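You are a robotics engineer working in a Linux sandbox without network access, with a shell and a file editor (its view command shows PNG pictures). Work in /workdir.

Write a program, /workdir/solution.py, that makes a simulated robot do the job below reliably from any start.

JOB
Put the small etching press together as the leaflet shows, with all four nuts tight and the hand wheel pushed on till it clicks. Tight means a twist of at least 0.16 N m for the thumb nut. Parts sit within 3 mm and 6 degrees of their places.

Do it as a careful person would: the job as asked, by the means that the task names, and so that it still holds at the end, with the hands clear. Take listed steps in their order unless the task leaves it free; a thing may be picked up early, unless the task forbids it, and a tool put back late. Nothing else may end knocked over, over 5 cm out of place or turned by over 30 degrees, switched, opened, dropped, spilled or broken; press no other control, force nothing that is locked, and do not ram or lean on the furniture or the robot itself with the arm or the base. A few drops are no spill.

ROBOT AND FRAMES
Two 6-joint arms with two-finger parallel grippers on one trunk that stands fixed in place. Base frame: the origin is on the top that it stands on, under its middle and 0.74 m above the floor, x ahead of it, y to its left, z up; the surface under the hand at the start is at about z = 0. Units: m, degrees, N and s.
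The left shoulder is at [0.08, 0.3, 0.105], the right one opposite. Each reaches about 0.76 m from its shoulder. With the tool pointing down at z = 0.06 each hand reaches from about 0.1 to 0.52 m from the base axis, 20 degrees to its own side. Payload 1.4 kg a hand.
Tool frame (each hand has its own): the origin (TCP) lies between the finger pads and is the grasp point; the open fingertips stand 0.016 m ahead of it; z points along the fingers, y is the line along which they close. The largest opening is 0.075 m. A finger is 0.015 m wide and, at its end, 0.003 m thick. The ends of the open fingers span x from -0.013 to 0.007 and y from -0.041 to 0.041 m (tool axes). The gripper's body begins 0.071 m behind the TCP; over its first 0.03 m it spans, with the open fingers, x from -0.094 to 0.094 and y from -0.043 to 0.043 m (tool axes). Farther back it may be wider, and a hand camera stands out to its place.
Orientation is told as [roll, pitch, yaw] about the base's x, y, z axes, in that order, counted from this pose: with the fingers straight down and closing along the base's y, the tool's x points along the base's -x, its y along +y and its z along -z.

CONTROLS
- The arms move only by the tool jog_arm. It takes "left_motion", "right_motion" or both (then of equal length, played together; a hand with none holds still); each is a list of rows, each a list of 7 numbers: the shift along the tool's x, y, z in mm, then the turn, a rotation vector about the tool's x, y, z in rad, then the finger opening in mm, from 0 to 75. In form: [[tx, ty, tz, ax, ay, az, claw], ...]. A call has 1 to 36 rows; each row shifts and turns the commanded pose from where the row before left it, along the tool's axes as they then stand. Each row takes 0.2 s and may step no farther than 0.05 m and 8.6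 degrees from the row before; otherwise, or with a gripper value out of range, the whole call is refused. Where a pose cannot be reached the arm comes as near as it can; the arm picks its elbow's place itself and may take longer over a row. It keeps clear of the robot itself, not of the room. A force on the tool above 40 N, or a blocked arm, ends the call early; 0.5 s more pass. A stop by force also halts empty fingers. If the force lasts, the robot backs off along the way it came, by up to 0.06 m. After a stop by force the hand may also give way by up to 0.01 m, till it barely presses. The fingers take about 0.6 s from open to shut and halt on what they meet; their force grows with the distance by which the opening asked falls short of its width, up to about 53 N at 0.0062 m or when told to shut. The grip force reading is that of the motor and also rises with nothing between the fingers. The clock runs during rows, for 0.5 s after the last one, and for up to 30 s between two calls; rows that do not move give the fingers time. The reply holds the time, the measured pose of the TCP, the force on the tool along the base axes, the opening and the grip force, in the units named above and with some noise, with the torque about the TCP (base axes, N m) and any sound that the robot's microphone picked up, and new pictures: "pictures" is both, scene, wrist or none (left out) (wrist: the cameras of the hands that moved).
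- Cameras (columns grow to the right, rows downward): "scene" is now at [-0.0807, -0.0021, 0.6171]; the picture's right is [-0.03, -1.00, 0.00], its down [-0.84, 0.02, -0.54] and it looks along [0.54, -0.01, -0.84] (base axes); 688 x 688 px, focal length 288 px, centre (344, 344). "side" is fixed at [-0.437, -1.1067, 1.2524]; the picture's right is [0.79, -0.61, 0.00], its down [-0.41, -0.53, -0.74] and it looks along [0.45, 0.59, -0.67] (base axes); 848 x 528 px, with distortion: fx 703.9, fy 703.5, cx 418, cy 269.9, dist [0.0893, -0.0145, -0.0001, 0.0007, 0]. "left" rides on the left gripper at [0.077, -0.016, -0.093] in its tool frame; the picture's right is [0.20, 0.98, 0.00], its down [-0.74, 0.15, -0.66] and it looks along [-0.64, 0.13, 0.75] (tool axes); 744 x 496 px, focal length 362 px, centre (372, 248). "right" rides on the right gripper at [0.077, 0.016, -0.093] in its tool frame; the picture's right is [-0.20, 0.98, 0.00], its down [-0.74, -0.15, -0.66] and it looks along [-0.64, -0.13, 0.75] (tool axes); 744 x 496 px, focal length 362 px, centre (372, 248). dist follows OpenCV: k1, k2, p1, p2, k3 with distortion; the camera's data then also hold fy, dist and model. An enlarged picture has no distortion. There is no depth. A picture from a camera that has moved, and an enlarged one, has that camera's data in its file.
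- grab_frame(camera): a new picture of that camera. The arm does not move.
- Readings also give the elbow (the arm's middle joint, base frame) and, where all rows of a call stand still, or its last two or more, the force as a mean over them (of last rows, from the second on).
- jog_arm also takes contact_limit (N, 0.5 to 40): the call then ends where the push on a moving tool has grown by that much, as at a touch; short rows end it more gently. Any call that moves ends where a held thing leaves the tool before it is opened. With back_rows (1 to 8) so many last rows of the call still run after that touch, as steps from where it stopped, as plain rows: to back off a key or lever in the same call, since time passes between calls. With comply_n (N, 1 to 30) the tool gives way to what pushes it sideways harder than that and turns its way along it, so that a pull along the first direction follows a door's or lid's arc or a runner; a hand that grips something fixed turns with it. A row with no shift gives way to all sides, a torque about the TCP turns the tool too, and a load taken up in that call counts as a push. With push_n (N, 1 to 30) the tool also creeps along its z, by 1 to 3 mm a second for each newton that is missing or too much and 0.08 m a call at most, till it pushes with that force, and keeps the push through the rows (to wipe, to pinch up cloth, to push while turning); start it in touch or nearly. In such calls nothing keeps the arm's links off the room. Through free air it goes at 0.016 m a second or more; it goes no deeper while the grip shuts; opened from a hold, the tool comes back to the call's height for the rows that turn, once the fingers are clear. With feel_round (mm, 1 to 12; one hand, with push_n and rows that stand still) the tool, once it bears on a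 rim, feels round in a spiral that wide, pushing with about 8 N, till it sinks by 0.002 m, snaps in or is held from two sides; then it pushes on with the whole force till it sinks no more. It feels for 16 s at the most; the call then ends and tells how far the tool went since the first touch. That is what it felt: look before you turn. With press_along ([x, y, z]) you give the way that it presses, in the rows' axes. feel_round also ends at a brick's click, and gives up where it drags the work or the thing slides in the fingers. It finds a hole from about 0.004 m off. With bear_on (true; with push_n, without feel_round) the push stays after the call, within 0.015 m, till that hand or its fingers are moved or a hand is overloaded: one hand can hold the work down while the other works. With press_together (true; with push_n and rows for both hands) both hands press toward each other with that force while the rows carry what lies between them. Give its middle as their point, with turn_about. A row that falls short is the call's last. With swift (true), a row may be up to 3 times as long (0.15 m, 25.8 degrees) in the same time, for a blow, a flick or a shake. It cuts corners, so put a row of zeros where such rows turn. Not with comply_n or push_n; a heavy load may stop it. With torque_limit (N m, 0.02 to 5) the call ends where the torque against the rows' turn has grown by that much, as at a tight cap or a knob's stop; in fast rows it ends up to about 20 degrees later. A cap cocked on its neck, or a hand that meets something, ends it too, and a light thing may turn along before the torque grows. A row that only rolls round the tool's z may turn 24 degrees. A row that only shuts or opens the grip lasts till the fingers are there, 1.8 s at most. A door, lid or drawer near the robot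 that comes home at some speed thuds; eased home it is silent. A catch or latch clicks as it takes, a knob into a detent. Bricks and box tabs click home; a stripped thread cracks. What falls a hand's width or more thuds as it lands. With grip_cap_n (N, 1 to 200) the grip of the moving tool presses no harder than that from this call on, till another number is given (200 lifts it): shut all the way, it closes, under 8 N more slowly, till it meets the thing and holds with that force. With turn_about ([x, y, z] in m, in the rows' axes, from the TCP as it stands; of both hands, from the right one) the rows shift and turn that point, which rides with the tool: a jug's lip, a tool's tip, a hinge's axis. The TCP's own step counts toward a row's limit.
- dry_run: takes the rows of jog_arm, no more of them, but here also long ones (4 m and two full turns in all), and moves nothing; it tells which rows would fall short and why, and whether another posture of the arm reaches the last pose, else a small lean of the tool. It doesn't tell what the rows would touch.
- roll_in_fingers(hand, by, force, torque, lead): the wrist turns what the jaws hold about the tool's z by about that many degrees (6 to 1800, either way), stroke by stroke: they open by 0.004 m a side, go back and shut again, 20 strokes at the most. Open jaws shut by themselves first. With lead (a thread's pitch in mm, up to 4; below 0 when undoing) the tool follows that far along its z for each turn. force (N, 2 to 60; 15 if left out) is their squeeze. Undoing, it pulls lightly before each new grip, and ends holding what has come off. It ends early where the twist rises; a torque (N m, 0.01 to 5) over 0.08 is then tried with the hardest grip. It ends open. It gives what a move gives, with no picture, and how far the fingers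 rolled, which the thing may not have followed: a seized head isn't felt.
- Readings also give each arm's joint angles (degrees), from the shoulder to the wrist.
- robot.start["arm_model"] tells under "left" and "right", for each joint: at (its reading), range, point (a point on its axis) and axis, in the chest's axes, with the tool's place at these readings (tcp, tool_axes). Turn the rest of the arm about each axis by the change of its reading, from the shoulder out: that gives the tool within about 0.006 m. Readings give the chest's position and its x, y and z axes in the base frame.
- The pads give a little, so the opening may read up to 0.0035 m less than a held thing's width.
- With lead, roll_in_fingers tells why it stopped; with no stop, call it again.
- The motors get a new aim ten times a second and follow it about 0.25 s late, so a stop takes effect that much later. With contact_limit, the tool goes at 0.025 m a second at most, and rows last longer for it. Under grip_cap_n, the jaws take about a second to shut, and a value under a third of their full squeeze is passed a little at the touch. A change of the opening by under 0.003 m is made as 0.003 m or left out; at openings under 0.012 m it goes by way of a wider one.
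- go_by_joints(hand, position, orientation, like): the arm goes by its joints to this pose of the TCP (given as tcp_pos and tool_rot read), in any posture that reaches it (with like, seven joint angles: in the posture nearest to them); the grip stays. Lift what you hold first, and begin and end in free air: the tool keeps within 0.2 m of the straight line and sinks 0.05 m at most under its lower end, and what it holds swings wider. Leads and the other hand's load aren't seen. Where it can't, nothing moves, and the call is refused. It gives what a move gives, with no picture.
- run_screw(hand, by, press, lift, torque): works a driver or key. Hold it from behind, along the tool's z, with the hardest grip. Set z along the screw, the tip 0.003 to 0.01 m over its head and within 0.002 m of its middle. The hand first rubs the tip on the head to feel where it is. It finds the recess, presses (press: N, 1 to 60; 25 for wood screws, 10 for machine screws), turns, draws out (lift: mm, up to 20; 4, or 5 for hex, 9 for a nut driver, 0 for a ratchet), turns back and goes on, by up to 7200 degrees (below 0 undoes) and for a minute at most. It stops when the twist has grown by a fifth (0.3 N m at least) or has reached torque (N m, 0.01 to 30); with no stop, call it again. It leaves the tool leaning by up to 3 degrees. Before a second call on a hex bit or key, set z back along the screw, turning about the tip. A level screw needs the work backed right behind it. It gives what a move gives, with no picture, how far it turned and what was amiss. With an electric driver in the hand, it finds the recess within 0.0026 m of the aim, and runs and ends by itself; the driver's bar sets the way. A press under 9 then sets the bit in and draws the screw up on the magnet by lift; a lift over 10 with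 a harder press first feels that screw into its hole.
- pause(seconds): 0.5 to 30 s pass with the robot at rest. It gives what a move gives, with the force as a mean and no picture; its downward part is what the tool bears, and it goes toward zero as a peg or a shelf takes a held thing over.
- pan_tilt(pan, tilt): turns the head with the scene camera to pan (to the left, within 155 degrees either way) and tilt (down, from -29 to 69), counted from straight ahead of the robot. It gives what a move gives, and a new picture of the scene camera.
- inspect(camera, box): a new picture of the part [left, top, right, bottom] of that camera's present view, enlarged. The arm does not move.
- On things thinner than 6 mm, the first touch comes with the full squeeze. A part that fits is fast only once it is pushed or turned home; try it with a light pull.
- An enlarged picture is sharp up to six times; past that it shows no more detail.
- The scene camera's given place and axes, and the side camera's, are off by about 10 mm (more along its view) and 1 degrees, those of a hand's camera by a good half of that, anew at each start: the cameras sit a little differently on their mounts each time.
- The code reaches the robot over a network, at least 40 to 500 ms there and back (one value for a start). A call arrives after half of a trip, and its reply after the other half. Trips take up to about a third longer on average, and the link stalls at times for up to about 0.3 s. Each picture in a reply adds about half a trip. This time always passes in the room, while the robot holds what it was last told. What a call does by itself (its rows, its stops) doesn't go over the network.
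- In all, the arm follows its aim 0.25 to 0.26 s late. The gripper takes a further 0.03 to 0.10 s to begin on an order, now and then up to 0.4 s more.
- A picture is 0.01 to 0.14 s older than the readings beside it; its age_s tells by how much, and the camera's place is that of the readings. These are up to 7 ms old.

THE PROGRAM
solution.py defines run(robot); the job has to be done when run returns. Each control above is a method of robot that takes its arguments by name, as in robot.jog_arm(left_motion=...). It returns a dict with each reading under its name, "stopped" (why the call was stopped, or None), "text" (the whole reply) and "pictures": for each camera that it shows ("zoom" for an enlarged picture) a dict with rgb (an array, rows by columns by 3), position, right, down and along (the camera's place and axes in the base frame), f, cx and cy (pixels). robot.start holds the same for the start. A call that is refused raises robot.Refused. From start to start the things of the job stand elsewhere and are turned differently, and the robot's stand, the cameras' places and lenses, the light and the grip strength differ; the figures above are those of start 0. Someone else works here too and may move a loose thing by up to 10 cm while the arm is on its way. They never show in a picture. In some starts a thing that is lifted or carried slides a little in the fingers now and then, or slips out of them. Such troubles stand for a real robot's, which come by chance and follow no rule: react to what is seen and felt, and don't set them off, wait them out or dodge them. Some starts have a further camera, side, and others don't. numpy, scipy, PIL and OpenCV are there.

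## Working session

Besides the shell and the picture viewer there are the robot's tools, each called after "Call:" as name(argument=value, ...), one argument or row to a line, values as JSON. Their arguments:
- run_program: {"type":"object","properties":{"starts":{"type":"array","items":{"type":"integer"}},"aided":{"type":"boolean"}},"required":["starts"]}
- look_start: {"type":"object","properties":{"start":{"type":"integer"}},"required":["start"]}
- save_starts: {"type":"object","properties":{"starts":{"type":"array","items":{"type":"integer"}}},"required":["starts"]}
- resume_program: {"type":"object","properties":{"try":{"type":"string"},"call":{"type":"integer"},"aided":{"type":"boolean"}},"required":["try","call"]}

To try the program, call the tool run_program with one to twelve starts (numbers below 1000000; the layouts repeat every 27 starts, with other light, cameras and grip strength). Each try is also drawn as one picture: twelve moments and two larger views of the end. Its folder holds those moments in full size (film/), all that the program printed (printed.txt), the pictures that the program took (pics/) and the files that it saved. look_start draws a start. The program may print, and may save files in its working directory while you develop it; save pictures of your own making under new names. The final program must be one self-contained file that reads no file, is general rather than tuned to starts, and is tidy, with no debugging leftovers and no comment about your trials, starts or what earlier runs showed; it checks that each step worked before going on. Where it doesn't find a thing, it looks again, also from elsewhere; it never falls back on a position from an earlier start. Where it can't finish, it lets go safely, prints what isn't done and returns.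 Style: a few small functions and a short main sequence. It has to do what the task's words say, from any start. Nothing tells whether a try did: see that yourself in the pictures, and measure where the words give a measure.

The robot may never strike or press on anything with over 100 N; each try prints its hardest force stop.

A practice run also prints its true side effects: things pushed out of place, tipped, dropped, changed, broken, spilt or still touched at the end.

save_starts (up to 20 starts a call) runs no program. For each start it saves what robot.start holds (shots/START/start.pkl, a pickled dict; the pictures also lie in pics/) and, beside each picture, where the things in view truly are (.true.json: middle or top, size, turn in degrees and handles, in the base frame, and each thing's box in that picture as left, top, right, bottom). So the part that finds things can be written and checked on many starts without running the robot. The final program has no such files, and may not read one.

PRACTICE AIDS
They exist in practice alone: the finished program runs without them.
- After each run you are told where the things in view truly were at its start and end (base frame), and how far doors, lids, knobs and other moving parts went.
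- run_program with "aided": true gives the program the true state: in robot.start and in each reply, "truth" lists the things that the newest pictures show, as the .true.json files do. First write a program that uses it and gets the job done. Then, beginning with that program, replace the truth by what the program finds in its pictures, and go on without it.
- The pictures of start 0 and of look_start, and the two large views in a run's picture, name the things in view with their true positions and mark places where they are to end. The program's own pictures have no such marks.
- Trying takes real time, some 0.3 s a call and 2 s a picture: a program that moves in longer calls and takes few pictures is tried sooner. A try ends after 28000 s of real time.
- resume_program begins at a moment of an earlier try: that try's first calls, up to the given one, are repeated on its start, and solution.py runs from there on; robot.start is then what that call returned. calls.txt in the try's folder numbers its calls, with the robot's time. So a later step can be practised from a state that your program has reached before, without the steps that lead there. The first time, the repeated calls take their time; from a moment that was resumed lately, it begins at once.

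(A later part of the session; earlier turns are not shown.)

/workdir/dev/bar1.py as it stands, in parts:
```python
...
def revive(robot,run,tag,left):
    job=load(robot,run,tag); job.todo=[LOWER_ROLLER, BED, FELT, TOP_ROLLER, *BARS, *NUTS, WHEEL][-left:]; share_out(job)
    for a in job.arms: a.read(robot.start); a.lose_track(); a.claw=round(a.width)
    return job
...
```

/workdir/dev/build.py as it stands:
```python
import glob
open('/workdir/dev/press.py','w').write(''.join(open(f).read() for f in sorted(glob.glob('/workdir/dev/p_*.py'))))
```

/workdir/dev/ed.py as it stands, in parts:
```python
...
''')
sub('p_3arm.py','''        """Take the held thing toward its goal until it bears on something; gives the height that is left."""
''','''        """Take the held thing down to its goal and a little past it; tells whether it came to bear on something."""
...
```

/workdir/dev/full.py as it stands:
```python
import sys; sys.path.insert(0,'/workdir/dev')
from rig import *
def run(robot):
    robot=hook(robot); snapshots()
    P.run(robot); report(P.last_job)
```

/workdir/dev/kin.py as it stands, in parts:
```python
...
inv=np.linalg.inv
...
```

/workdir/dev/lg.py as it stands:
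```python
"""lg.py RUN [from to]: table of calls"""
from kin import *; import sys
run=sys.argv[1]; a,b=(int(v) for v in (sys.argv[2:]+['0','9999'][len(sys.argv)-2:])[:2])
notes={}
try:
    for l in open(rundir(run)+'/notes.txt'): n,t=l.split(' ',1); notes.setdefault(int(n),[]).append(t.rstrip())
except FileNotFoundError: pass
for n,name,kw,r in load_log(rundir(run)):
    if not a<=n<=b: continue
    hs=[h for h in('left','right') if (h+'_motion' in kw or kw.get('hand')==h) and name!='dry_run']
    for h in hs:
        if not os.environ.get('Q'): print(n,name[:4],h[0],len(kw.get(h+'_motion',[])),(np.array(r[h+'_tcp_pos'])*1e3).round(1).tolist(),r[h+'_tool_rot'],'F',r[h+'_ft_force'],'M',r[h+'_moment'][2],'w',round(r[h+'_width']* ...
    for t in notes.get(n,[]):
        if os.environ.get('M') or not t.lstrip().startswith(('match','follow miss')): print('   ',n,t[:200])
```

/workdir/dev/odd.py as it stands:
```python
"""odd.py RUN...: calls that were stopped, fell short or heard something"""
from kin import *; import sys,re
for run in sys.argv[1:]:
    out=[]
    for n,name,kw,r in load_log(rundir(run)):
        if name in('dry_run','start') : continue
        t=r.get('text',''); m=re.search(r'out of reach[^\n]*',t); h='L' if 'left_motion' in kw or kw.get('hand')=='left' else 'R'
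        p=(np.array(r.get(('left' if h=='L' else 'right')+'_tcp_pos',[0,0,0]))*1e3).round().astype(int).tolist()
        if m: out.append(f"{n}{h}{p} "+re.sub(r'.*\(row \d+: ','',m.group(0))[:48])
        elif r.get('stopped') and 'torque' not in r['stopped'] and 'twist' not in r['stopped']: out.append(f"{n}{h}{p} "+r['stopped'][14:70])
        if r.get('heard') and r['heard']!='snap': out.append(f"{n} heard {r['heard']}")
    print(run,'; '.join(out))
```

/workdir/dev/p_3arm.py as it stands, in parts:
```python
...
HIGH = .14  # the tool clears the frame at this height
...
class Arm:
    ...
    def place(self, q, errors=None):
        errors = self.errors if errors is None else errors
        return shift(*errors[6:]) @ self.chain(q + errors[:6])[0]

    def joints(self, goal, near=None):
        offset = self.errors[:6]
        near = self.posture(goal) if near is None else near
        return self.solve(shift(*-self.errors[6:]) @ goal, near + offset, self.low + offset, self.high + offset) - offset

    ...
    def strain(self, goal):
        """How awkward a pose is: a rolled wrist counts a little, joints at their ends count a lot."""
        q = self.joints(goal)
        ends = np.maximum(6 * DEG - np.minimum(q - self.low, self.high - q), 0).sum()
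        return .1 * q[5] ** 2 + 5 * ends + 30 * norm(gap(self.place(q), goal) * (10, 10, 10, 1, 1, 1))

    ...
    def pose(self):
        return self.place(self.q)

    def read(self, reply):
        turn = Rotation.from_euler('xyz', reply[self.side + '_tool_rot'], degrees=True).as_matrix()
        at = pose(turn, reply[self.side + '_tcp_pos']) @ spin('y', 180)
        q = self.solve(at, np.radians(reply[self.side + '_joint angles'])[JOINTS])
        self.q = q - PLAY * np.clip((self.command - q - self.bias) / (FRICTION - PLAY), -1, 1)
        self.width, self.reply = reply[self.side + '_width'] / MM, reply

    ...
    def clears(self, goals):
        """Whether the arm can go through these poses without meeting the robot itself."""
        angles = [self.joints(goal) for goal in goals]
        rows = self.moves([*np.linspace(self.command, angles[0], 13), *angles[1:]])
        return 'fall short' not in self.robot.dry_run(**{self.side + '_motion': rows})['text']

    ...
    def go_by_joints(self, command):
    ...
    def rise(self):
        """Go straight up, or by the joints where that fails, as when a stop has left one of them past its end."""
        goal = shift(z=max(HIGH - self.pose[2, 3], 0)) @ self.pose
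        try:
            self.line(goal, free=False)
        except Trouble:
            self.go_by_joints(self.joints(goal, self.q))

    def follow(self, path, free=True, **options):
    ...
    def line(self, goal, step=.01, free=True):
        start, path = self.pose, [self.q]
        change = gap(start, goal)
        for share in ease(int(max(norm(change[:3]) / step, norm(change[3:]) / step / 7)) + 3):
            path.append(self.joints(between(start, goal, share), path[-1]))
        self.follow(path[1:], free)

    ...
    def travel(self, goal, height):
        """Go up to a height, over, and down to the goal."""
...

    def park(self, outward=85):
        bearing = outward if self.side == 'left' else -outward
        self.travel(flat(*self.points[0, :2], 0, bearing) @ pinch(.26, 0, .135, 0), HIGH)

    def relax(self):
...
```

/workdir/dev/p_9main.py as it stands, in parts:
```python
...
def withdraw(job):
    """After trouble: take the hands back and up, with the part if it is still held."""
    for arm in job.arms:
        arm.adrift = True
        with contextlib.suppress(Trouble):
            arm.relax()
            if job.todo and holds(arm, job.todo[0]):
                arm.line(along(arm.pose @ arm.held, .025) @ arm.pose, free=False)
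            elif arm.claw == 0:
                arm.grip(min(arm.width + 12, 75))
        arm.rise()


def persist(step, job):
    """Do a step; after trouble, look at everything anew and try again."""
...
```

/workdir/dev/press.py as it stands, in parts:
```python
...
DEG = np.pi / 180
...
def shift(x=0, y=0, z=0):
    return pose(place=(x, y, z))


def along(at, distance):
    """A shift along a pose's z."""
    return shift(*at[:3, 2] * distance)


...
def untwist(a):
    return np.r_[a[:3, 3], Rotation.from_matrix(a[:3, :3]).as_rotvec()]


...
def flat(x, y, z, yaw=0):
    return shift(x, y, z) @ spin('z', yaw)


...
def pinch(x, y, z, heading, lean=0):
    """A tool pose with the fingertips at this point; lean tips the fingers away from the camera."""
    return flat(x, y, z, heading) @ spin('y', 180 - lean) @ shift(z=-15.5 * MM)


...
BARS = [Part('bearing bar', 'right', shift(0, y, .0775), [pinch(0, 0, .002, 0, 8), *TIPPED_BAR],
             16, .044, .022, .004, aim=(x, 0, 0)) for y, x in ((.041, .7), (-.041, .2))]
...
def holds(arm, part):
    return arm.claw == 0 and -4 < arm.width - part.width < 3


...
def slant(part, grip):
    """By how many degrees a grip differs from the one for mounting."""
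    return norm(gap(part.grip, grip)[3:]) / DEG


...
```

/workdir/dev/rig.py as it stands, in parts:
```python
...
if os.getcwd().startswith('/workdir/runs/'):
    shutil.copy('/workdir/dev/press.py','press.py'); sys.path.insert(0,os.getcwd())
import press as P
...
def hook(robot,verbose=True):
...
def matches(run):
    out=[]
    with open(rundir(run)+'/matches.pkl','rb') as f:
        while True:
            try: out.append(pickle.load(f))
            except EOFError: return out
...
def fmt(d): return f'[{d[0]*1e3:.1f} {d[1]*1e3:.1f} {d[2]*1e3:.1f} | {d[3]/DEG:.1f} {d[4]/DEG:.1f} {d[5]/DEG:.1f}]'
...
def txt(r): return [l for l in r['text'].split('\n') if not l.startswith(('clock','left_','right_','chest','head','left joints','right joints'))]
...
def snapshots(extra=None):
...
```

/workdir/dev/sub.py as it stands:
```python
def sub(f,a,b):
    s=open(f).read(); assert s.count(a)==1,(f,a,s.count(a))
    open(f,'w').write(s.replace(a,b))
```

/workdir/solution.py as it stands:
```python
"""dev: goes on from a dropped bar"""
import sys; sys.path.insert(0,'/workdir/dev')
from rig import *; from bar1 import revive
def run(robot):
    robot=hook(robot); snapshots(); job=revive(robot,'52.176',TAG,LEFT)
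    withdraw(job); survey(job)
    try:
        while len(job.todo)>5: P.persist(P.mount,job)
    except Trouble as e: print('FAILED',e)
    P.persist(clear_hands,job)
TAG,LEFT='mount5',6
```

```bash
cd /workdir/dev; cat > /tmp/e1.py <<'EOF'
from sub import sub
sub('p_3arm.py','''        """How awkward a pose is: a rolled wrist counts a little, joints at their ends count a lot."""
        q = self.joints(goal)
        ends = np.maximum(6 * DEG - np.minimum(q - self.low, self.high - q), 0).sum()
''','''        """How awkward a pose is: a rolled wrist counts a little, joints at their ends and reaching back count a lot."""
        q = self.joints(goal)
        ends = np.maximum(6 * DEG - np.minimum(q - self.low, self.high - q), 0).sum() + max(q[0] - 90 * DEG, 0)
''')
sub('p_3arm.py','''        """Go straight up, or by the joints where that fails, as when a stop has left one of them past its end."""
        goal = shift(z=max(HIGH - self.pose[2, 3], 0)) @ self.pose
        try:
            self.line(goal, free=False)
        except Trouble:
            self.go_by_joints(self.joints(goal, self.q))
''','''        """Get up into free air. Go by the joints where one is past its end, or the robot itself bars the way back."""
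        goal = shift(z=max(HIGH - self.pose[2, 3], 0)) @ self.pose
        try:
            self.line(goal, free=False)
        except Trouble:
            self.go_by_joints(self.joints(goal, self.q))
        if not self.clears([self.parked(85)]):
            self.go_by_joints(self.joints(shift(z=.05) @ self.parked(45)))
''')
sub('p_3arm.py','''    def park(self, outward=85):
        bearing = outward if self.side == 'left' else -outward
        self.travel(flat(*self.points[0, :2], 0, bearing) @ pinch(.26, 0, .135, 0), HIGH)
''','''    def parked(self, outward):
        return flat(*self.points[0, :2], 0, outward if self.side == 'left' else -outward) @ pinch(.26, 0, .135, 0)

    def park(self, outward=85):
        self.travel(self.parked(outward), HIGH)
''')
sub('p_9main.py','''            if job.todo and holds(arm, job.todo[0]):
                arm.line(along(arm.pose @ arm.held, .025) @ arm.pose, free=False)
''','''            if job.todo and holds(arm, job.todo[0]):
                arm.line(along(job.frame @ job.todo[0].seat, .025 * (arm.pose[2, 3] < .12)) @ arm.pose, free=False)
''')
EOF
PYTHONPATH=. python3 /tmp/e1.py && python3 build.py; cat > bar4.py <<'EOF'
"""dev: goes on from a stop beside the pole"""
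import sys; sys.path.insert(0,'/workdir/dev')
from rig import *; from bar1 import revive
def run(robot):
    robot=hook(robot); snapshots(); job=revive(robot,'52.176','mount5',6)
    a=job.right; a.claw=0; a.held=HELD
    job.busy=a
    for dz in (0,.04,.08):
        print('dz',dz,a.clears([shift(z=dz)@a.pose,*[a.place(q) for q in np.linspace(a.joints(shift(z=dz)@a.pose,a.q),a.joints(shift(z=dz)@a.parked(45)),12)]]))
    withdraw(job); print('after withdraw',fmt(untwist(a.pose)),np.degrees(a.q).round(),txt(a.reply))
    try:
        while len(job.todo)>5: P.persist(P.mount,job)
    except Trouble as e: print('FAILED',e)
    P.persist(clear_hands,job)
EOF
python3 - <<'EOF'
import sys; sys.path.insert(0,'/workdir/dev')
from rig import *
for k,g in enumerate(BARS[1].grips): print(k, round(slant(BARS[1],g)), fmt(untwist(g)))
EOF
grep -n "match bearing" ../runs/054_start176/notes.txt | sed -n '/^[0-9]*:7[0-9] /p' | head; python3 - <<'EOF'
import sys; sys.path.insert(0,'/workdir/dev')
from rig import *
for m in matches('54.176'):
    if m['n'] in (76,): 
        tool=[p for n,p in m['bl']][0]; print(m['shape'],m['out'][1]); print(repr((inv(tool)@m['out'][0]).round(5)))
EOF
```

```text
0 0 [-2.2 0.0 17.3 | 0.0 172.0 0.0]
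1 46 [20.5 0.0 15.2 | -0.0 -142.0 -0.0]
2 30 [-20.5 0.0 15.2 | 0.0 142.0 0.0]
3 150 [15.3 0.0 -6.6 | 0.0 -38.0 0.0]
4 134 [-15.3 0.0 -6.6 | 0.0 38.0 0.0]
5 176 [9.8 0.0 -9.2 | 0.0 -12.0 0.0]
6 160 [-9.8 0.0 -9.2 | 0.0 12.0 0.0]
7 150 [30.3 0.0 -6.6 | 0.0 -38.0 0.0]
8 134 [-30.3 0.0 -6.6 | 0.0 38.0 0.0]
9 176 [24.8 0.0 -9.2 | 0.0 -12.0 0.0]
10 160 [-24.8 0.0 -9.2 | 0.0 12.0 0.0]
11 99 [7.7 -9.9 0.0 | 36.3 -105.4 -105.4]
12 94 [-7.7 -9.9 0.0 | 36.3 105.4 105.4]
13 92 [3.2 -12.1 0.0 | 15.7 -119.3 -119.3]
14 90 [-3.2 -12.1 0.0 | 15.7 119.3 119.3]
15 90 [-0.0 -12.5 0.0 | 0.0 127.3 127.3]
16 148 [-7.7 -9.9 0.0 | -86.4 29.7 -29.7]
17 159 [7.7 -9.9 0.0 | -86.4 -29.7 29.7]
18 164 [-3.2 -12.1 0.0 | -89.4 11.8 -11.8]
19 175 [3.2 -12.1 0.0 | -89.4 -11.8 11.8]
20 174 [0.0 -12.5 0.0 | -90.0 0.0 0.0]
194:70 match bearing bar 0.90 moved [-1.5 1.3 0.9 | -0.3 0.5 -0.6]
197:72 match bearing bar 0.97 moved [-0.1 -0.6 -0.2 | -0.1 0.2 -0.1]
202:76 match bearing bar 1.00 moved [-1.0 -0.0 0.7 | 0.4 0.1 -0.5]
bearing bar 1.0
array([[-0.79021,  0.00345, -0.61283, -0.0064 ],
       [ 0.01113,  0.9999 , -0.00873, -0.00001],
       [ 0.61273, -0.01372, -0.79017,  0.02391],
       [ 0.     ,  0.     ,  0.     ,  1.     ]])
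```

```bash
cd /workdir/dev; cat bar4.py > ../solution.py; cat >> ../solution.py <<'EOF'
HELD=pose(Rotation.from_matrix([[-0.79021,0.00345,-0.61283],[0.01113,0.9999,-0.00873],[0.61273,-0.01372,-0.79017]]).as_matrix(),(-.0064,0,.02391))
EOF
python3 -c "import ast;ast.parse(open('/workdir/solution.py').read())"
```

```text
(no output)
```

Call:
resume_program(
  try="054_start176",
  call=749,
)

```text
start 176: the program ran to its end; ended at 1430 s after 124 calls; force stops 0; side effects: none; picture: runs/055_start176/film.png
truly, at the start (base frame, m): press frame middle [0.361, 0.091, 0.05], turned 102.0 degrees; lower roller middle [0.328, 0.294, 0.019], turned -88.0 degrees; bed plate middle [0.445, 0.369, 0.016], turned -88.0 degrees; felt pad middle [0.295, -0.14, 0.015], turned -90.0 degrees; top roller middle [0.316, 0.369, 0.019], turned -88.0 degrees; bearing bar middle [0.375, -0.12, 0.016], turned -90.0 degrees; bearing bar middle [0.44, -0.12, 0.016], turned -90.0 degrees; thumb nut middle [0.41, -0.198, 0.012], turned 28.0 degrees; thumb nut middle [0.258, -0.334, 0.007], turned -159.0 degrees; thumb nut middle [0.463, -0.288, 0.012], turned -122.0 degrees; thumb nut middle [0.378, -0.359, 0.007], turned 138.0 degrees; hand wheel middle [0.228, -0.261, 0.015], turned -46.0 degrees; roller tray middle [0.37, 0.366, 0.007], turned -88.0 degrees; fittings tray middle [0.365, -0.18, 0.008], turned -90.0 degrees; yellow t-shirt middle [0.603, -0.321, 0.032], its own corners (two of the hem, then the upper outer ends) [[0.524, -0.325, 0.001], [0.596, -0.317, 0.001], [0.652, -0.419, 0.001], [0.548, -0.244, 0.001]], the middle of its top edge [0.687, -0.343, 0.005], 21% lying open; press leaflet middle [0.62, 0.09, 0.133], turned -90.0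 degrees
truly, at the end (base frame, m): press frame middle [0.213, 0.041, 0.05], turned 180.0 degrees; lower roller middle [0.213, 0.04, 0.025], turned 180.0 degrees; bed plate middle [0.213, 0.042, 0.042], turned -180.0 degrees; felt pad middle [0.215, 0.042, 0.047], turned 0.0 degrees; top roller middle [0.213, 0.051, 0.062], turned -180.0 degrees; bearing bar middle [0.213, -0.001, 0.078], turned 0.0 degrees; bearing bar middle [0.213, 0.081, 0.078], turned -180.0 degrees; thumb nut middle [0.411, -0.197, 0.012], turned 27.0 degrees; thumb nut middle [0.258, -0.334, 0.007], turned -159.0 degrees; thumb nut middle [0.464, -0.288, 0.012], turned -122.0 degrees; thumb nut middle [0.378, -0.359, 0.007], turned 138.0 degrees; hand wheel middle [0.228, -0.261, 0.015], turned -46.0 degrees; roller tray middle [0.371, 0.367, 0.007], turned -88.0 degrees
dz 0 False
dz 0.04 True
dz 0.08 True
after withdraw [118.6 -150.2 141.2 | -163.8 25.7 -69.6] [116.  -6. 126.  86. 126. -41.] []
the right arm was stopped (out of reach); looking again
```

```bash
cd /workdir/dev; J=1 python3 lg.py 55.176 0 50 | cut -c1-260 | grep -v STEER; grep -n "go_by\|refus" ../runs/055_start176/calls.txt | tail -12
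```

```text
4 jog_ l 2 [86.3, 556.9, 151.0] [-2.0, 2.0, 85.9] F [-0.4, -2.1, -0.7] M -0.09 w 12.1 0 ('q', [-85.5, 8.5, 89.9, 83.5, 88.0, 0.3])  
5 jog_ l 2 [86.6, 556.9, 151.0] [-2.0, 2.0, 85.8] F [-0.2, -1.2, -0.9] M -0.1 w 12.1 0 ('q', [-85.4, 8.5, 89.9, 83.5, 88.0, 0.3])  
6 jog_ l 3 [86.7, 557.0, 151.0] [-2.0, 2.0, 85.8] F [0.2, -1.1, -0.1] M -0.11 w 12.1 0 ('q', [-85.4, 8.5, 89.9, 83.5, 88.0, 0.4])  
8 jog_ r 2 [116.8, -137.9, 138.6] [-8.7, 42.9, 162.0] F [1.8, -4.9, -4.1] M 0.13 w 15.2 60 ('q', [115.8, -5.7, 126.1, 85.8, 126.2, -41.0])  
9 jog_ r 2 [116.7, -138.2, 138.4] [-8.8, 42.8, 161.7] F [2.1, -4.7, -3.4] M 0.09 w 15.2 60 ('q', [115.7, -5.7, 126.1, 85.8, 126.1, -40.8])  
10 jog_ r 3 [116.6, -138.2, 138.5] [-8.9, 42.7, 161.6] F [2.3, -4.4, -3.1] M 0.11 w 15.2 60 ('q', [115.7, -5.7, 126.1, 85.8, 126.1, -40.8])  ["right hand out of reach, approached as far as the arm can: row 1 (row 1: the arm would meet the robot's body; short b
11 jog_ r 3 [116.6, -138.1, 138.5] [-8.9, 42.7, 161.6] F [2.0, -5.2, -3.5] M 0.08 w 15.2 60 ('q', [115.7, -5.7, 126.0, 85.8, 126.1, -40.8])  ["right hand out of reach, approached as far as the arm can: row 1 (row 1: the arm would meet the robot's body; short b
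12 go_b r 0 [115.7, -137.6, 138.4] [-9.0, 42.8, 161.8] F [-1.4, 2.1, 0.6] M 0.02 w 15.2 61 ('q', [116.0, -5.7, 126.1, 85.7, 126.2, -40.7])  
14 jog_ r 36 [116.7, -137.8, 137.7] [-9.2, 42.4, 161.1] F [-0.4, -2.0, -0.2] M 0.05 w 15.2 60 ('q', [115.4, -5.7, 126.1, 85.4, 126.0, -40.7])  ["right hand out of reach, approached as far as the arm can: row 3 (row 3: the arm would meet the robot's body; short
    14 TROUBLE the right arm was stopped (out of reach)
15 jog_ l 2 [87.0, 556.9, 150.7] [-2.0, 2.0, 85.8] F [-0.9, -1.7, -0.9] M -0.12 w 12.1 0 ('q', [-85.4, 8.6, 89.9, 83.5, 88.0, 0.4])  
16 jog_ l 2 [87.1, 557.0, 150.7] [-2.0, 2.0, 85.8] F [-0.9, -2.4, -0.1] M -0.07 w 12.1 0 ('q', [-85.4, 8.6, 89.9, 83.5, 87.9, 0.4])  
17 jog_ l 3 [87.1, 557.0, 150.7] [-2.0, 2.0, 85.8] F [0.4, -3.4, -1.0] M -0.05 w 12.1 0 ('q', [-85.4, 8.6, 89.9, 83.5, 87.9, 0.4])  
19 jog_ r 2 [116.8, -137.8, 137.7] [-9.2, 42.4, 161.0] F [-0.5, -1.4, -1.3] M 0.08 w 15.2 60 ('q', [115.4, -5.7, 126.1, 85.4, 126.0, -40.7])  
20 jog_ r 2 [117.0, -137.9, 137.6] [-9.2, 42.4, 160.9] F [-1.1, -1.4, -0.8] M 0.07 w 15.2 60 ('q', [115.3, -5.7, 126.1, 85.4, 126.0, -40.7])  
21 jog_ r 3 [117.0, -138.0, 137.6] [-9.2, 42.4, 160.9] F [-1.6, -1.5, 0.5] M 0.07 w 15.2 60 ('q', [115.3, -5.7, 126.1, 85.4, 126.0, -40.7])  
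22 jog_ r 3 [117.0, -138.0, 137.6] [-9.2, 42.4, 160.9] F [-2.1, -0.4, 0.1] M 0.1 w 15.2 61 ('q', [115.3, -5.7, 126.1, 85.4, 125.9, -40.7])  
24 go_b r 0 [247.4, -499.6, 202.6] [-2.7, -9.6, -38.9] F [-4.3, 5.2, -7.3] M 0.05 w 15.2 60 ('q', [-44.9, 3.4, 82.3, 84.4, 91.7, -5.8])  
25 go_b l 0 [87.1, 556.9, 150.8] [-2.0, 2.0, 85.7] F [-0.3, 0.0, 0.2] M 0.04 w 12.1 0 ('q', [-85.4, 8.6, 89.8, 83.5, 88.0, 0.4])  
26 jog_ l 4 [84.8, 548.3, 149.8] [-1.1, 3.3, 84.8] F [0.4, 7.2, 2.9] M 0.09 w 12.1 0 ('q', [-85.0, 7.8, 91.3, 84.1, 88.9, -0.1])  
27 jog_ r 14 [79.5, -574.1, 150.3] [-0.5, -3.6, -80.6] F [0.8, -0.4, 2.8] M 0.08 w 15.2 59 ('q', [-85.1, 7.1, 90.8, 78.5, 90.2, -4.5])  
    31 SURVEY [227.3 43.0 0.0 | 0.0 0.0 0.2] [11.4 -9.9 0.0 | 0.0 0.0 0.0] 2 {'hand wheel': [[239.0, -254.0]], 'thumb nut': [[267.0, -323.0], [474.0, -280.0], [384.0, -348.0], [423.0, -192.0]]}
32 jog_ r 17 [295.6, -437.5, 153.8] [0.0, -3.7, -26.6] F [-7.7, 3.5, -7.1] M -0.09 w 15.2 61 ('q', [-29.9, 6.6, 90.5, 79.1, 89.7, -3.3])  
    34 PUT [154.4 -92.2 9.0 | 0.0 0.0 135.0]
35 jog_ r 34 [182.2, -95.0, 145.3] [-9.2, -35.6, 143.4] F [6.8, 1.5, 3.7] M -0.09 w 15.2 60 ('q', [43.8, -13.9, 113.8, 75.7, 53.6, -95.2])  
36 jog_ r 7 [177.7, -95.0, 47.2] [-7.7, -36.0, 143.1] F [0.7, -1.3, 2.5] M -0.03 w 15.2 60 ('q', [44.5, -10.3, 133.7, 53.4, 53.4, -95.1])  
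37 jog_ r 8 [181.5, -94.3, 36.6] [-8.5, -36.1, 143.0] F [-2.3, 1.8, 2.3] M -0.05 w 15.2 60 ('q', [43.9, -9.2, 135.5, 50.0, 53.3, -95.1])  
    37 LOWER [0.2 1.3 7.7 | 0.2 0.1 0.2]
38 jog_ r 8 [181.5, -93.5, 26.6] [-8.5, -36.1, 143.0] F [-0.4, -0.4, 6.6] M -0.04 w 15.2 60 ('q', [44.0, -8.0, 136.9, 47.2, 53.3, -95.0])  
    38 LOWER [0.8 0.7 -2.1 | 0.2 0.0 0.1]
39 jog_ r 6 [181.5, -93.7, 25.5] [-8.4, -37.0, 142.4] F [0.1, -0.9, 11.8] M -0.01 w 15.2 60 ('q', [43.3, -7.8, 137.2, 47.0, 52.3, -95.1])  
    39 LOWER [1.2 0.5 3.4 | 0.4 -1.0 -0.6]
40 jog_ r 2 [181.3, -93.6, 26.4] [-8.3, -37.0, 142.4] F [1.8, 1.1, 0.7] M -0.02 w 15.2 60 ('q', [43.3, -7.9, 137.1, 47.3, 52.3, -95.1])  
41 jog_ r 2 [181.4, -94.0, 26.4] [-8.2, -37.0, 142.3] F [-0.3, 0.7, -0.9] M -0.03 w 15.2 60 ('q', [43.2, -7.9, 137.1, 47.4, 52.3, -95.1])  
42 jog_ r 1 [181.4, -93.9, 26.6] [-8.3, -37.1, 142.3] F [0.6, 0.3, -1.0] M -0.03 w 28.1 0 ('q', [43.2, -7.9, 137.1, 47.4, 52.3, -95.1])  
43 jog_ r 8 [179.6, -94.9, 77.0] [-8.5, -37.0, 142.6] F [-0.2, -0.3, -5.1] M 0.04 w 28.1 0 ('q', [43.3, -12.5, 128.7, 60.3, 52.3, -95.2])  
44 jog_ r 6 [179.4, -96.0, 143.2] [-8.3, -37.1, 142.6] F [-3.6, -3.4, -5.5] M 0.04 w 28.1 0 ('q', [43.1, -13.7, 114.4, 76.1, 52.2, -95.6])  
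45 go_b r 0 [178.7, -96.6, 142.7] [-7.9, -37.2, 142.3] F [-4.5, -3.1, -5.3] M 0.06 w 28.1 0 ('q', [43.1, -13.6, 114.4, 76.3, 52.2, -95.6])  
46 jog_ r 36 [223.1, -495.3, 148.3] [6.8, -7.3, -23.1] F [-3.7, 5.9, -4.9] M 0.12 w 28.1 0 ('q', [-51.6, 1.8, 96.8, 78.3, 80.5, -28.7])  
47 jog_ r 14 [77.5, -572.7, 153.2] [-0.7, -3.6, -80.6] F [-0.4, 8.1, -4.6] M 0.07 w 28.1 0 ('q', [-85.3, 6.7, 90.6, 79.0, 90.4, -4.7])  
48 jog_ l 1 [85.4, 544.7, 149.8] [-0.9, 3.6, 84.3] F [1.8, 3.7, 0.7] M 0.07 w 26.9 0 ('q', [-84.6, 7.2, 92.0, 84.3, 89.1, -0.4])  
50 jog_ l 36 [213.3, -37.7, 141.9] [0.1, -5.0, -38.1] F [-3.5, 10.8, -5.8] M -0.11 w 26.9 0 ('q', [63.7, 27.9, 65.1, 82.5, 92.3, 25.5])  
603:603 1018.8 s go_by_joints
646:646 1086.5 s go_by_joints
679:679 1131.0 s go_by_joints
681:681 1139.2 s go_by_joints
735:735 1215.0 s go_by_joints
761:761 1249.0 s go_by_joints
773:773 1260.5 s go_by_joints
774:774 1261.3 s go_by_joints
794:794 1305.7 s go_by_joints
828:828 1370.9 s go_by_joints
868:868 1418.9 s go_by_joints
871:871 1428.7 s go_by_joints
```

```bash
cd /workdir/dev; cat > /tmp/e2.py <<'EOF'
from sub import sub
sub('p_3arm.py','np.linspace(self.command, angles[0], 13)','np.linspace(self.command, angles[0], 25)')
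EOF
PYTHONPATH=. python3 /tmp/e2.py && python3 build.py; mkdir -p old56; cp p_*.py old56/; cp full.py ../solution.py
```

```text
(no output)
```

Call:
run_program(
  starts=[194,197,199,203,208,212],
)

```text
start 194: the program ran to its end; ended at 2099 s after 968 calls; force stops 0; side effects: none; picture: runs/056_start194/film.png
truly, at the start (base frame, m): press frame middle [0.355, -0.047, 0.05], turned -168.0 degrees; lower roller middle [0.323, 0.15, 0.019], turned -91.0 degrees; bed plate middle [0.445, 0.216, 0.016], turned -91.0 degrees; felt pad middle [0.299, -0.244, 0.015], turned -91.0 degrees; top roller middle [0.315, 0.225, 0.019], turned -91.0 degrees; bearing bar middle [0.38, -0.225, 0.016], turned -91.0 degrees; bearing bar middle [0.445, -0.226, 0.016], turned -91.0 degrees; thumb nut middle [0.294, -0.497, 0.007], turned 143.0 degrees; thumb nut middle [0.364, -0.367, 0.012], turned -105.0 degrees; thumb nut middle [0.398, -0.448, 0.007], turned -117.0 degrees; thumb nut middle [0.209, -0.411, 0.007], turned 141.0 degrees; hand wheel middle [0.179, -0.305, 0.015], turned -83.0 degrees; fittings tray middle [0.369, -0.285, 0.008], turned -91.0 degrees; roller tray middle [0.37, 0.218, 0.007], turned -91.0 degrees; yellow t-shirt middle [0.603, -0.421, 0.032], its own corners (two of the hem, then the upper outer ends) [[0.524, -0.425, 0.001], [0.596, -0.417, 0.001], [0.652, -0.519, 0.001], [0.548, -0.344, 0.001]], the middle of its top edge [0.687, -0.443, 0.005], 21% lying open; fern print tea towel middle [0.614, 0.422, 0.029], its own corners [[0.506, 0.454, 0.001], [0.582, 0.358, 0.001], [0.649, 0.361, 0.001], [0.599, 0.512, 0.001]], 22% lying open
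truly, at the end (base frame, m): press frame middle [0.227, -0.027, 0.05], turned -175.0 degrees; lower roller middle [0.226, -0.027, 0.025], turned -175.0 degrees; bed plate middle [0.226, -0.028, 0.042], turned 5.0 degrees; felt pad middle [0.228, -0.027, 0.047], turned -174.0 degrees; top roller middle [0.226, -0.018, 0.062], turned -174.0 degrees; bearing bar middle [0.23, -0.068, 0.078], turned -176.0 degrees; bearing bar middle [0.223, 0.013, 0.078], turned -175.0 degrees; thumb nut middle [0.205, -0.07, 0.095], turned 176.0 degrees; thumb nut middle [0.249, 0.016, 0.095], turned 10.0 degrees; thumb nut middle [0.256, -0.066, 0.095], turned -70.0 degrees; thumb nut middle [0.197, 0.011, 0.095], turned 170.0 degrees; hand wheel middle [0.22, 0.039, 0.062], turned -174.0 degrees; fittings tray middle [0.369, -0.285, 0.008], turned -91.0 degrees
The press is put together.

start 197: the program ran to its end; ended at 2065 s after 1034 calls; force stops 0; side effects: none; picture: runs/056_start197/film.png
truly, at the start (base frame, m): press frame middle [0.363, 0.016, 0.05], turned 17.0 degrees; lower roller middle [0.32, 0.19, 0.019], turned -90.0 degrees; bed plate middle [0.44, 0.26, 0.016], turned -90.0 degrees; felt pad middle [0.287, -0.226, 0.015], turned -86.0 degrees; top roller middle [0.31, 0.265, 0.019], turned -90.0 degrees; bearing bar middle [0.365, -0.2, 0.016], turned -86.0 degrees; bearing bar middle [0.43, -0.195, 0.016], turned -86.0 degrees; thumb nut middle [0.405, -0.321, 0.012], turned -113.0 degrees; thumb nut middle [0.466, -0.339, 0.012], turned -57.0 degrees; thumb nut middle [0.424, -0.473, 0.007], turned -89.0 degrees; thumb nut middle [0.321, -0.443, 0.007], turned 169.0 degrees; hand wheel middle [0.279, -0.36, 0.02],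 turned 18.0 degrees; roller tray middle [0.365, 0.26, 0.007], turned -90.0 degrees; fittings tray middle [0.36, -0.261, 0.008], turned -86.0 degrees; yellow t-shirt middle [0.603, -0.421, 0.032], its own corners (two of the hem, then the upper outer ends) [[0.524, -0.425, 0.001], [0.596, -0.417, 0.001], [0.652, -0.519, 0.001], [0.548, -0.344, 0.001]], the middle of its top edge [0.687, -0.443, 0.005], 21% lying open; fern print tea towel middle [0.614, 0.422, 0.029], its own corners [[0.506, 0.454, 0.001], [0.582, 0.358, 0.001], [0.649, 0.361, 0.001], [0.599, 0.512, 0.001]], 22% lying open
truly, at the end (base frame, m): press frame middle [0.205, -0.02, 0.05], turned -178.0 degrees; lower roller middle [0.204, -0.021, 0.025], turned -178.0 degrees; bed plate middle [0.204, -0.019, 0.042], turned 2.0 degrees; felt pad middle [0.206, -0.019, 0.047], turned -178.0 degrees; top roller middle [0.204, -0.011, 0.062], turned -177.0 degrees; bearing bar middle [0.203, 0.022, 0.078], turned -178.0 degrees; bearing bar middle [0.206, -0.06, 0.078], turned -178.0 degrees; thumb nut middle [0.229, 0.022, 0.095], turned 3.0 degrees; thumb nut middle [0.18, -0.062, 0.095], turned -13.0 degrees; thumb nut middle [0.232, -0.06, 0.095], turned -28.0 degrees; thumb nut middle [0.177, 0.02, 0.095], turned -146.0 degrees; hand wheel middle [0.202, 0.046, 0.062], turned 3.0 degrees; fittings tray middle [0.36, -0.261, 0.008], turned -86.0 degrees; roller tray middle [0.365, 0.26, 0.007], turned -90.0 degrees
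The press is put together.

start 199: the program ran to its end; ended at 2151 s after 1106 calls; force stops 0; side effects: none; picture: runs/056_start199/film.png
truly, at the start (base frame, m): press frame middle [0.391, 0.037, 0.05], turned 114.0 degrees; lower roller middle [0.322, 0.234, 0.019], turned -91.0 degrees; bed plate middle [0.443, 0.303, 0.016], turned -91.0 degrees; felt pad middle [0.295, -0.19, 0.015], turned -90.0 degrees; top roller middle [0.313, 0.309, 0.019], turned -91.0 degrees; bearing bar middle [0.375, -0.17, 0.016], turned -90.0 degrees; bearing bar middle [0.44, -0.17, 0.016], turned -90.0 degrees; thumb nut middle [0.459, -0.447, 0.007], turned 97.0 degrees; thumb nut middle [0.363, -0.298, 0.012], turned 175.0 degrees; thumb nut middle [0.414, -0.325, 0.012], turned -149.0 degrees; thumb nut middle [0.417, -0.384, 0.007], turned 28.0 degrees; hand wheel middle [0.211, -0.341, 0.015], turned -50.0 degrees; roller tray middle [0.368, 0.303, 0.007], turned -91.0 degrees; fittings tray middle [0.365, -0.23, 0.008], turned -90.0 degrees; yellow t-shirt middle [0.603, -0.371, 0.032], its own corners (two of the hem, then the upper outer ends) [[0.524, -0.375, 0.001], [0.596, -0.367, 0.001], [0.652, -0.469, 0.001], [0.548, -0.294, 0.001]], the middle of its top edge [0.687, -0.393, 0.005], 21% lying open; fern print tea towel middle [0.614, 0.472, 0.029], its own corners [[0.506, 0.504, 0.001], [0.582, 0.408, 0.001], [0.649, 0.411, 0.001], [0.599, 0.562, 0.001]], 22% lying open
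truly, at the end (base frame, m): press frame middle [0.214, -0.008, 0.05], turned -174.0 degrees; lower roller middle [0.213, -0.009, 0.025], turned -174.0 degrees; bed plate middle [0.213, -0.009, 0.042], turned -174.0 degrees; felt pad middle [0.215, -0.009, 0.047], turned 5.0 degrees; top roller middle [0.213, 0.0, 0.062], turned -175.0 degrees; bearing bar middle [0.209, 0.033, 0.078], turned -174.0 degrees; bearing bar middle [0.218, -0.049, 0.078], turned -174.0 degrees; thumb nut middle [0.192, -0.052, 0.095], turned 164.0 degrees; thumb nut middle [0.184, 0.03, 0.095], turned -76.0 degrees; thumb nut middle [0.236, 0.035, 0.095], turned -10.0 degrees; thumb nut middle [0.244, -0.047, 0.095], turned 146.0 degrees; hand wheel middle [0.208, 0.057, 0.062], turned -175.0 degrees; roller tray middle [0.367, 0.309, 0.007], turned -92.0 degrees
the frame is not where it was; looking again
the felt does not sit right; looking again
the felt is not where it was; looking again
The press is put together.

start 203: the program ran to its end; ended at 1955 s after 999 calls; force stops 0; side effects: none; picture: runs/056_start203/film.png
truly, at the start (base frame, m): press frame middle [0.361, 0.091, 0.05], turned 102.0 degrees; lower roller middle [0.328, 0.294, 0.019], turned -88.0 degrees; bed plate middle [0.445, 0.369, 0.016], turned -88.0 degrees; felt pad middle [0.295, -0.14, 0.015], turned -90.0 degrees; top roller middle [0.316, 0.369, 0.019], turned -88.0 degrees; bearing bar middle [0.375, -0.12, 0.016], turned -90.0 degrees; bearing bar middle [0.44, -0.12, 0.016], turned -90.0 degrees; thumb nut middle [0.41, -0.198, 0.012], turned 28.0 degrees; thumb nut middle [0.258, -0.334, 0.007], turned -159.0 degrees; thumb nut middle [0.463, -0.288, 0.012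], turned -122.0 degrees; thumb nut middle [0.378, -0.359, 0.007], turned 138.0 degrees; hand wheel middle [0.228, -0.261, 0.015], turned -46.0 degrees; roller tray middle [0.37, 0.366, 0.007], turned -88.0 degrees; fittings tray middle [0.365, -0.18, 0.008], turned -90.0 degrees; yellow t-shirt middle [0.603, -0.321, 0.032], its own corners (two of the hem, then the upper outer ends) [[0.524, -0.325, 0.001], [0.596, -0.317, 0.001], [0.652, -0.419, 0.001], [0.548, -0.244, 0.001]], the middle of its top edge [0.687, -0.343, 0.005], 21% lying open; press leaflet middle [0.62, 0.09, 0.133], turned -90.0 degrees
truly, at the end (base frame, m): press frame middle [0.2, 0.027, 0.05], turned -179.0 degrees; lower roller middle [0.2, 0.027, 0.025], turned -179.0 degrees; bed plate middle [0.199, 0.027, 0.042], turned -179.0 degrees; felt pad middle [0.201, 0.026, 0.047], turned -179.0 degrees; top roller middle [0.2, 0.035, 0.062], turned -179.0 degrees; bearing bar middle [0.199, 0.068, 0.078], turned -179.0 degrees; bearing bar middle [0.202, -0.015, 0.078], turned -179.0 degrees; thumb nut middle [0.174, 0.067, 0.095], turned 5.0 degrees; thumb nut middle [0.226, 0.068, 0.095], turned -149.0 degrees; thumb nut middle [0.175, -0.015, 0.095], turned -25.0 degrees; thumb nut middle [0.227, -0.014, 0.095], turned -160.0 degrees; hand wheel middle [0.2, 0.093, 0.062], turned 1.0 degrees; roller tray middle [0.37, 0.367, 0.007], turned -88.0 degrees
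The press is put together.

start 208: the program ran to its end; ended at 2059 s after 1016 calls; force stops 0; side effects: none; picture: runs/056_start208/film.png
truly, at the start (base frame, m): press frame middle [0.345, -0.062, 0.05], turned 99.0 degrees; lower roller middle [0.315, 0.136, 0.019], turned -94.0 degrees; bed plate middle [0.44, 0.197, 0.016], turned -94.0 degrees; felt pad middle [0.295, -0.29, 0.015], turned -90.0 degrees; top roller middle [0.311, 0.212, 0.019], turned -94.0 degrees; bearing bar middle [0.375, -0.27, 0.016], turned -90.0 degrees; bearing bar middle [0.44, -0.27, 0.016], turned -90.0 degrees; thumb nut middle [0.444, -0.366, 0.012], turned 21.0 degrees; thumb nut middle [0.41, -0.474, 0.007], turned -4.0 degrees; thumb nut middle [0.298, -0.553, 0.007], turned -15.0 degrees; thumb nut middle [0.406, -0.537, 0.007], turned -170.0 degrees; hand wheel middle [0.296, -0.424, 0.02], turned 135.0 degrees; roller tray middle [0.365, 0.203, 0.007], turned -94.0 degrees; fern print tea towel middle [0.614, 0.372, 0.029], its own corners [[0.506, 0.404, 0.001], [0.582, 0.308, 0.001], [0.649, 0.311, 0.001], [0.599, 0.462, 0.001]], 22% lying open; fittings tray middle [0.365, -0.33, 0.008], turned -90.0 degrees; press leaflet middle [0.618, -0.063, 0.133], turned -91.0 degrees
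truly, at the end (base frame, m): press frame middle [0.206, -0.015, 0.05], turned 177.0 degrees; lower roller middle [0.205, -0.016, 0.025], turned 177.0 degrees; bed plate middle [0.204, -0.015, 0.042], turned -3.0 degrees; felt pad middle [0.205, -0.015, 0.047], turned 177.0 degrees; top roller middle [0.206, -0.006, 0.062], turned 177.0 degrees; bearing bar middle [0.203, -0.056, 0.078], turned 177.0 degrees; bearing bar middle [0.208, 0.026, 0.078], turned 177.0 degrees; thumb nut middle [0.178, -0.054, 0.095], turned 82.0 degrees; thumb nut middle [0.229, -0.057, 0.095], turned 129.0 degrees; thumb nut middle [0.182, 0.028, 0.095], turned 144.0 degrees; thumb nut middle [0.234, 0.025, 0.095], turned -171.0 degrees; hand wheel middle [0.209, 0.051, 0.062], turned 177.0 degrees; fittings tray middle [0.365, -0.33, 0.008], turned -90.0 degrees
the thumb nut is not where it was; looking again
The press is put together.

start 212: the program ran to its end; ended at 2558 s after 1034 calls; force stops 0; side effects: none; picture: runs/056_start212/film.png
truly, at the start (base frame, m): press frame middle [0.348, 0.066, 0.05], turned -20.0 degrees; lower roller middle [0.32, 0.24, 0.019], turned -90.0 degrees; bed plate middle [0.44, 0.31, 0.016], turned -90.0 degrees; felt pad middle [0.295, -0.19, 0.015], turned -90.0 degrees; top roller middle [0.31, 0.315, 0.019], turned -90.0 degrees; bearing bar middle [0.375, -0.17, 0.016], turned -90.0 degrees; bearing bar middle [0.44, -0.17, 0.016], turned -90.0 degrees; thumb nut middle [0.441, -0.342, 0.012], turned -66.0 degrees; thumb nut middle [0.442, -0.267, 0.012], turned 83.0 degrees; thumb nut middle [0.322, -0.329, 0.012], turned -150.0 degrees; thumb nut middle [0.217, -0.353, 0.007], turned 69.0 degrees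; hand wheel middle [0.136, -0.213, 0.015], turned -118.0 degrees; roller tray middle [0.365, 0.31, 0.007], turned -90.0 degrees; fittings tray middle [0.365, -0.23, 0.008], turned -90.0 degrees; yellow t-shirt middle [0.603, -0.371, 0.032], its own corners (two of the hem, then the upper outer ends) [[0.524, -0.375, 0.001], [0.596, -0.367, 0.001], [0.652, -0.469, 0.001], [0.548, -0.294, 0.001]], the middle of its top edge [0.687, -0.393, 0.005], 21% lying open; fern print tea towel middle [0.614, 0.472, 0.029], its own corners [[0.506, 0.504, 0.001], [0.582, 0.408, 0.001], [0.649, 0.411, 0.001], [0.599, 0.562, 0.001]], 22% lying open
truly, at the end (base frame, m): press frame middle [0.196, -0.015, 0.05], turned 180.0 degrees; lower roller middle [0.196, -0.015, 0.025], turned 180.0 degrees; bed plate middle [0.195, -0.015, 0.042], turned 180.0 degrees; felt pad middle [0.197, -0.015, 0.047], turned 180.0 degrees; top roller middle [0.196, -0.006, 0.062], turned 179.0 degrees; bearing bar middle [0.196, 0.027, 0.078], turned 180.0 degrees; bearing bar middle [0.196, -0.056, 0.078], turned 180.0 degrees; thumb nut middle [0.17, -0.055, 0.095], turned -122.0 degrees; thumb nut middle [0.222, 0.026, 0.095], turned -139.0 degrees; thumb nut middle [0.17, 0.027, 0.095], turned -103.0 degrees; thumb nut middle [0.222, -0.056, 0.095], turned -112.0 degrees; hand wheel middle [0.197, 0.051, 0.062], turned 0.0 degrees; roller tray middle [0.365, 0.311, 0.007], turned -90.0 degrees
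The press is put together.
```

```bash
cd /workdir/dev; ls ../runs/056_start199; python3 odd.py 56.194 56.197 56.199 56.203 56.208 56.212 2>&1 | cut -c1-220 | head -90
```

```text
__pycache__
calls.txt
film
film.png
im
log.pkl
matches.pkl
notes.txt
pics
press.py
printed.txt
shapes
solution.py
state_centre_bed.pkl
state_clear_hands.pkl
state_mount1.pkl
state_mount10.pkl
state_mount11.pkl
state_mount2.pkl
state_mount3.pkl
state_mount4.pkl
state_mount5.pkl
state_mount6.pkl
state_mount7.pkl
state_mount8.pkl
state_mount9.pkl
state_place_frame.pkl
state_wake.pkl
56.194 
56.197 
56.199 46R[263, -26, 29]  1 (right hand): the held thing left the tool; the comma; 85L[288, -5, 31]  2 (left hand): the arm was blocked; the commanded pose ; 107L[288, -17, 34]  1 (left hand): the arm was blocked; the co
56.203 
56.208 
56.212 76L[282, -10, 35]  1 (left hand): the arm was blocked; the commanded pose 
```

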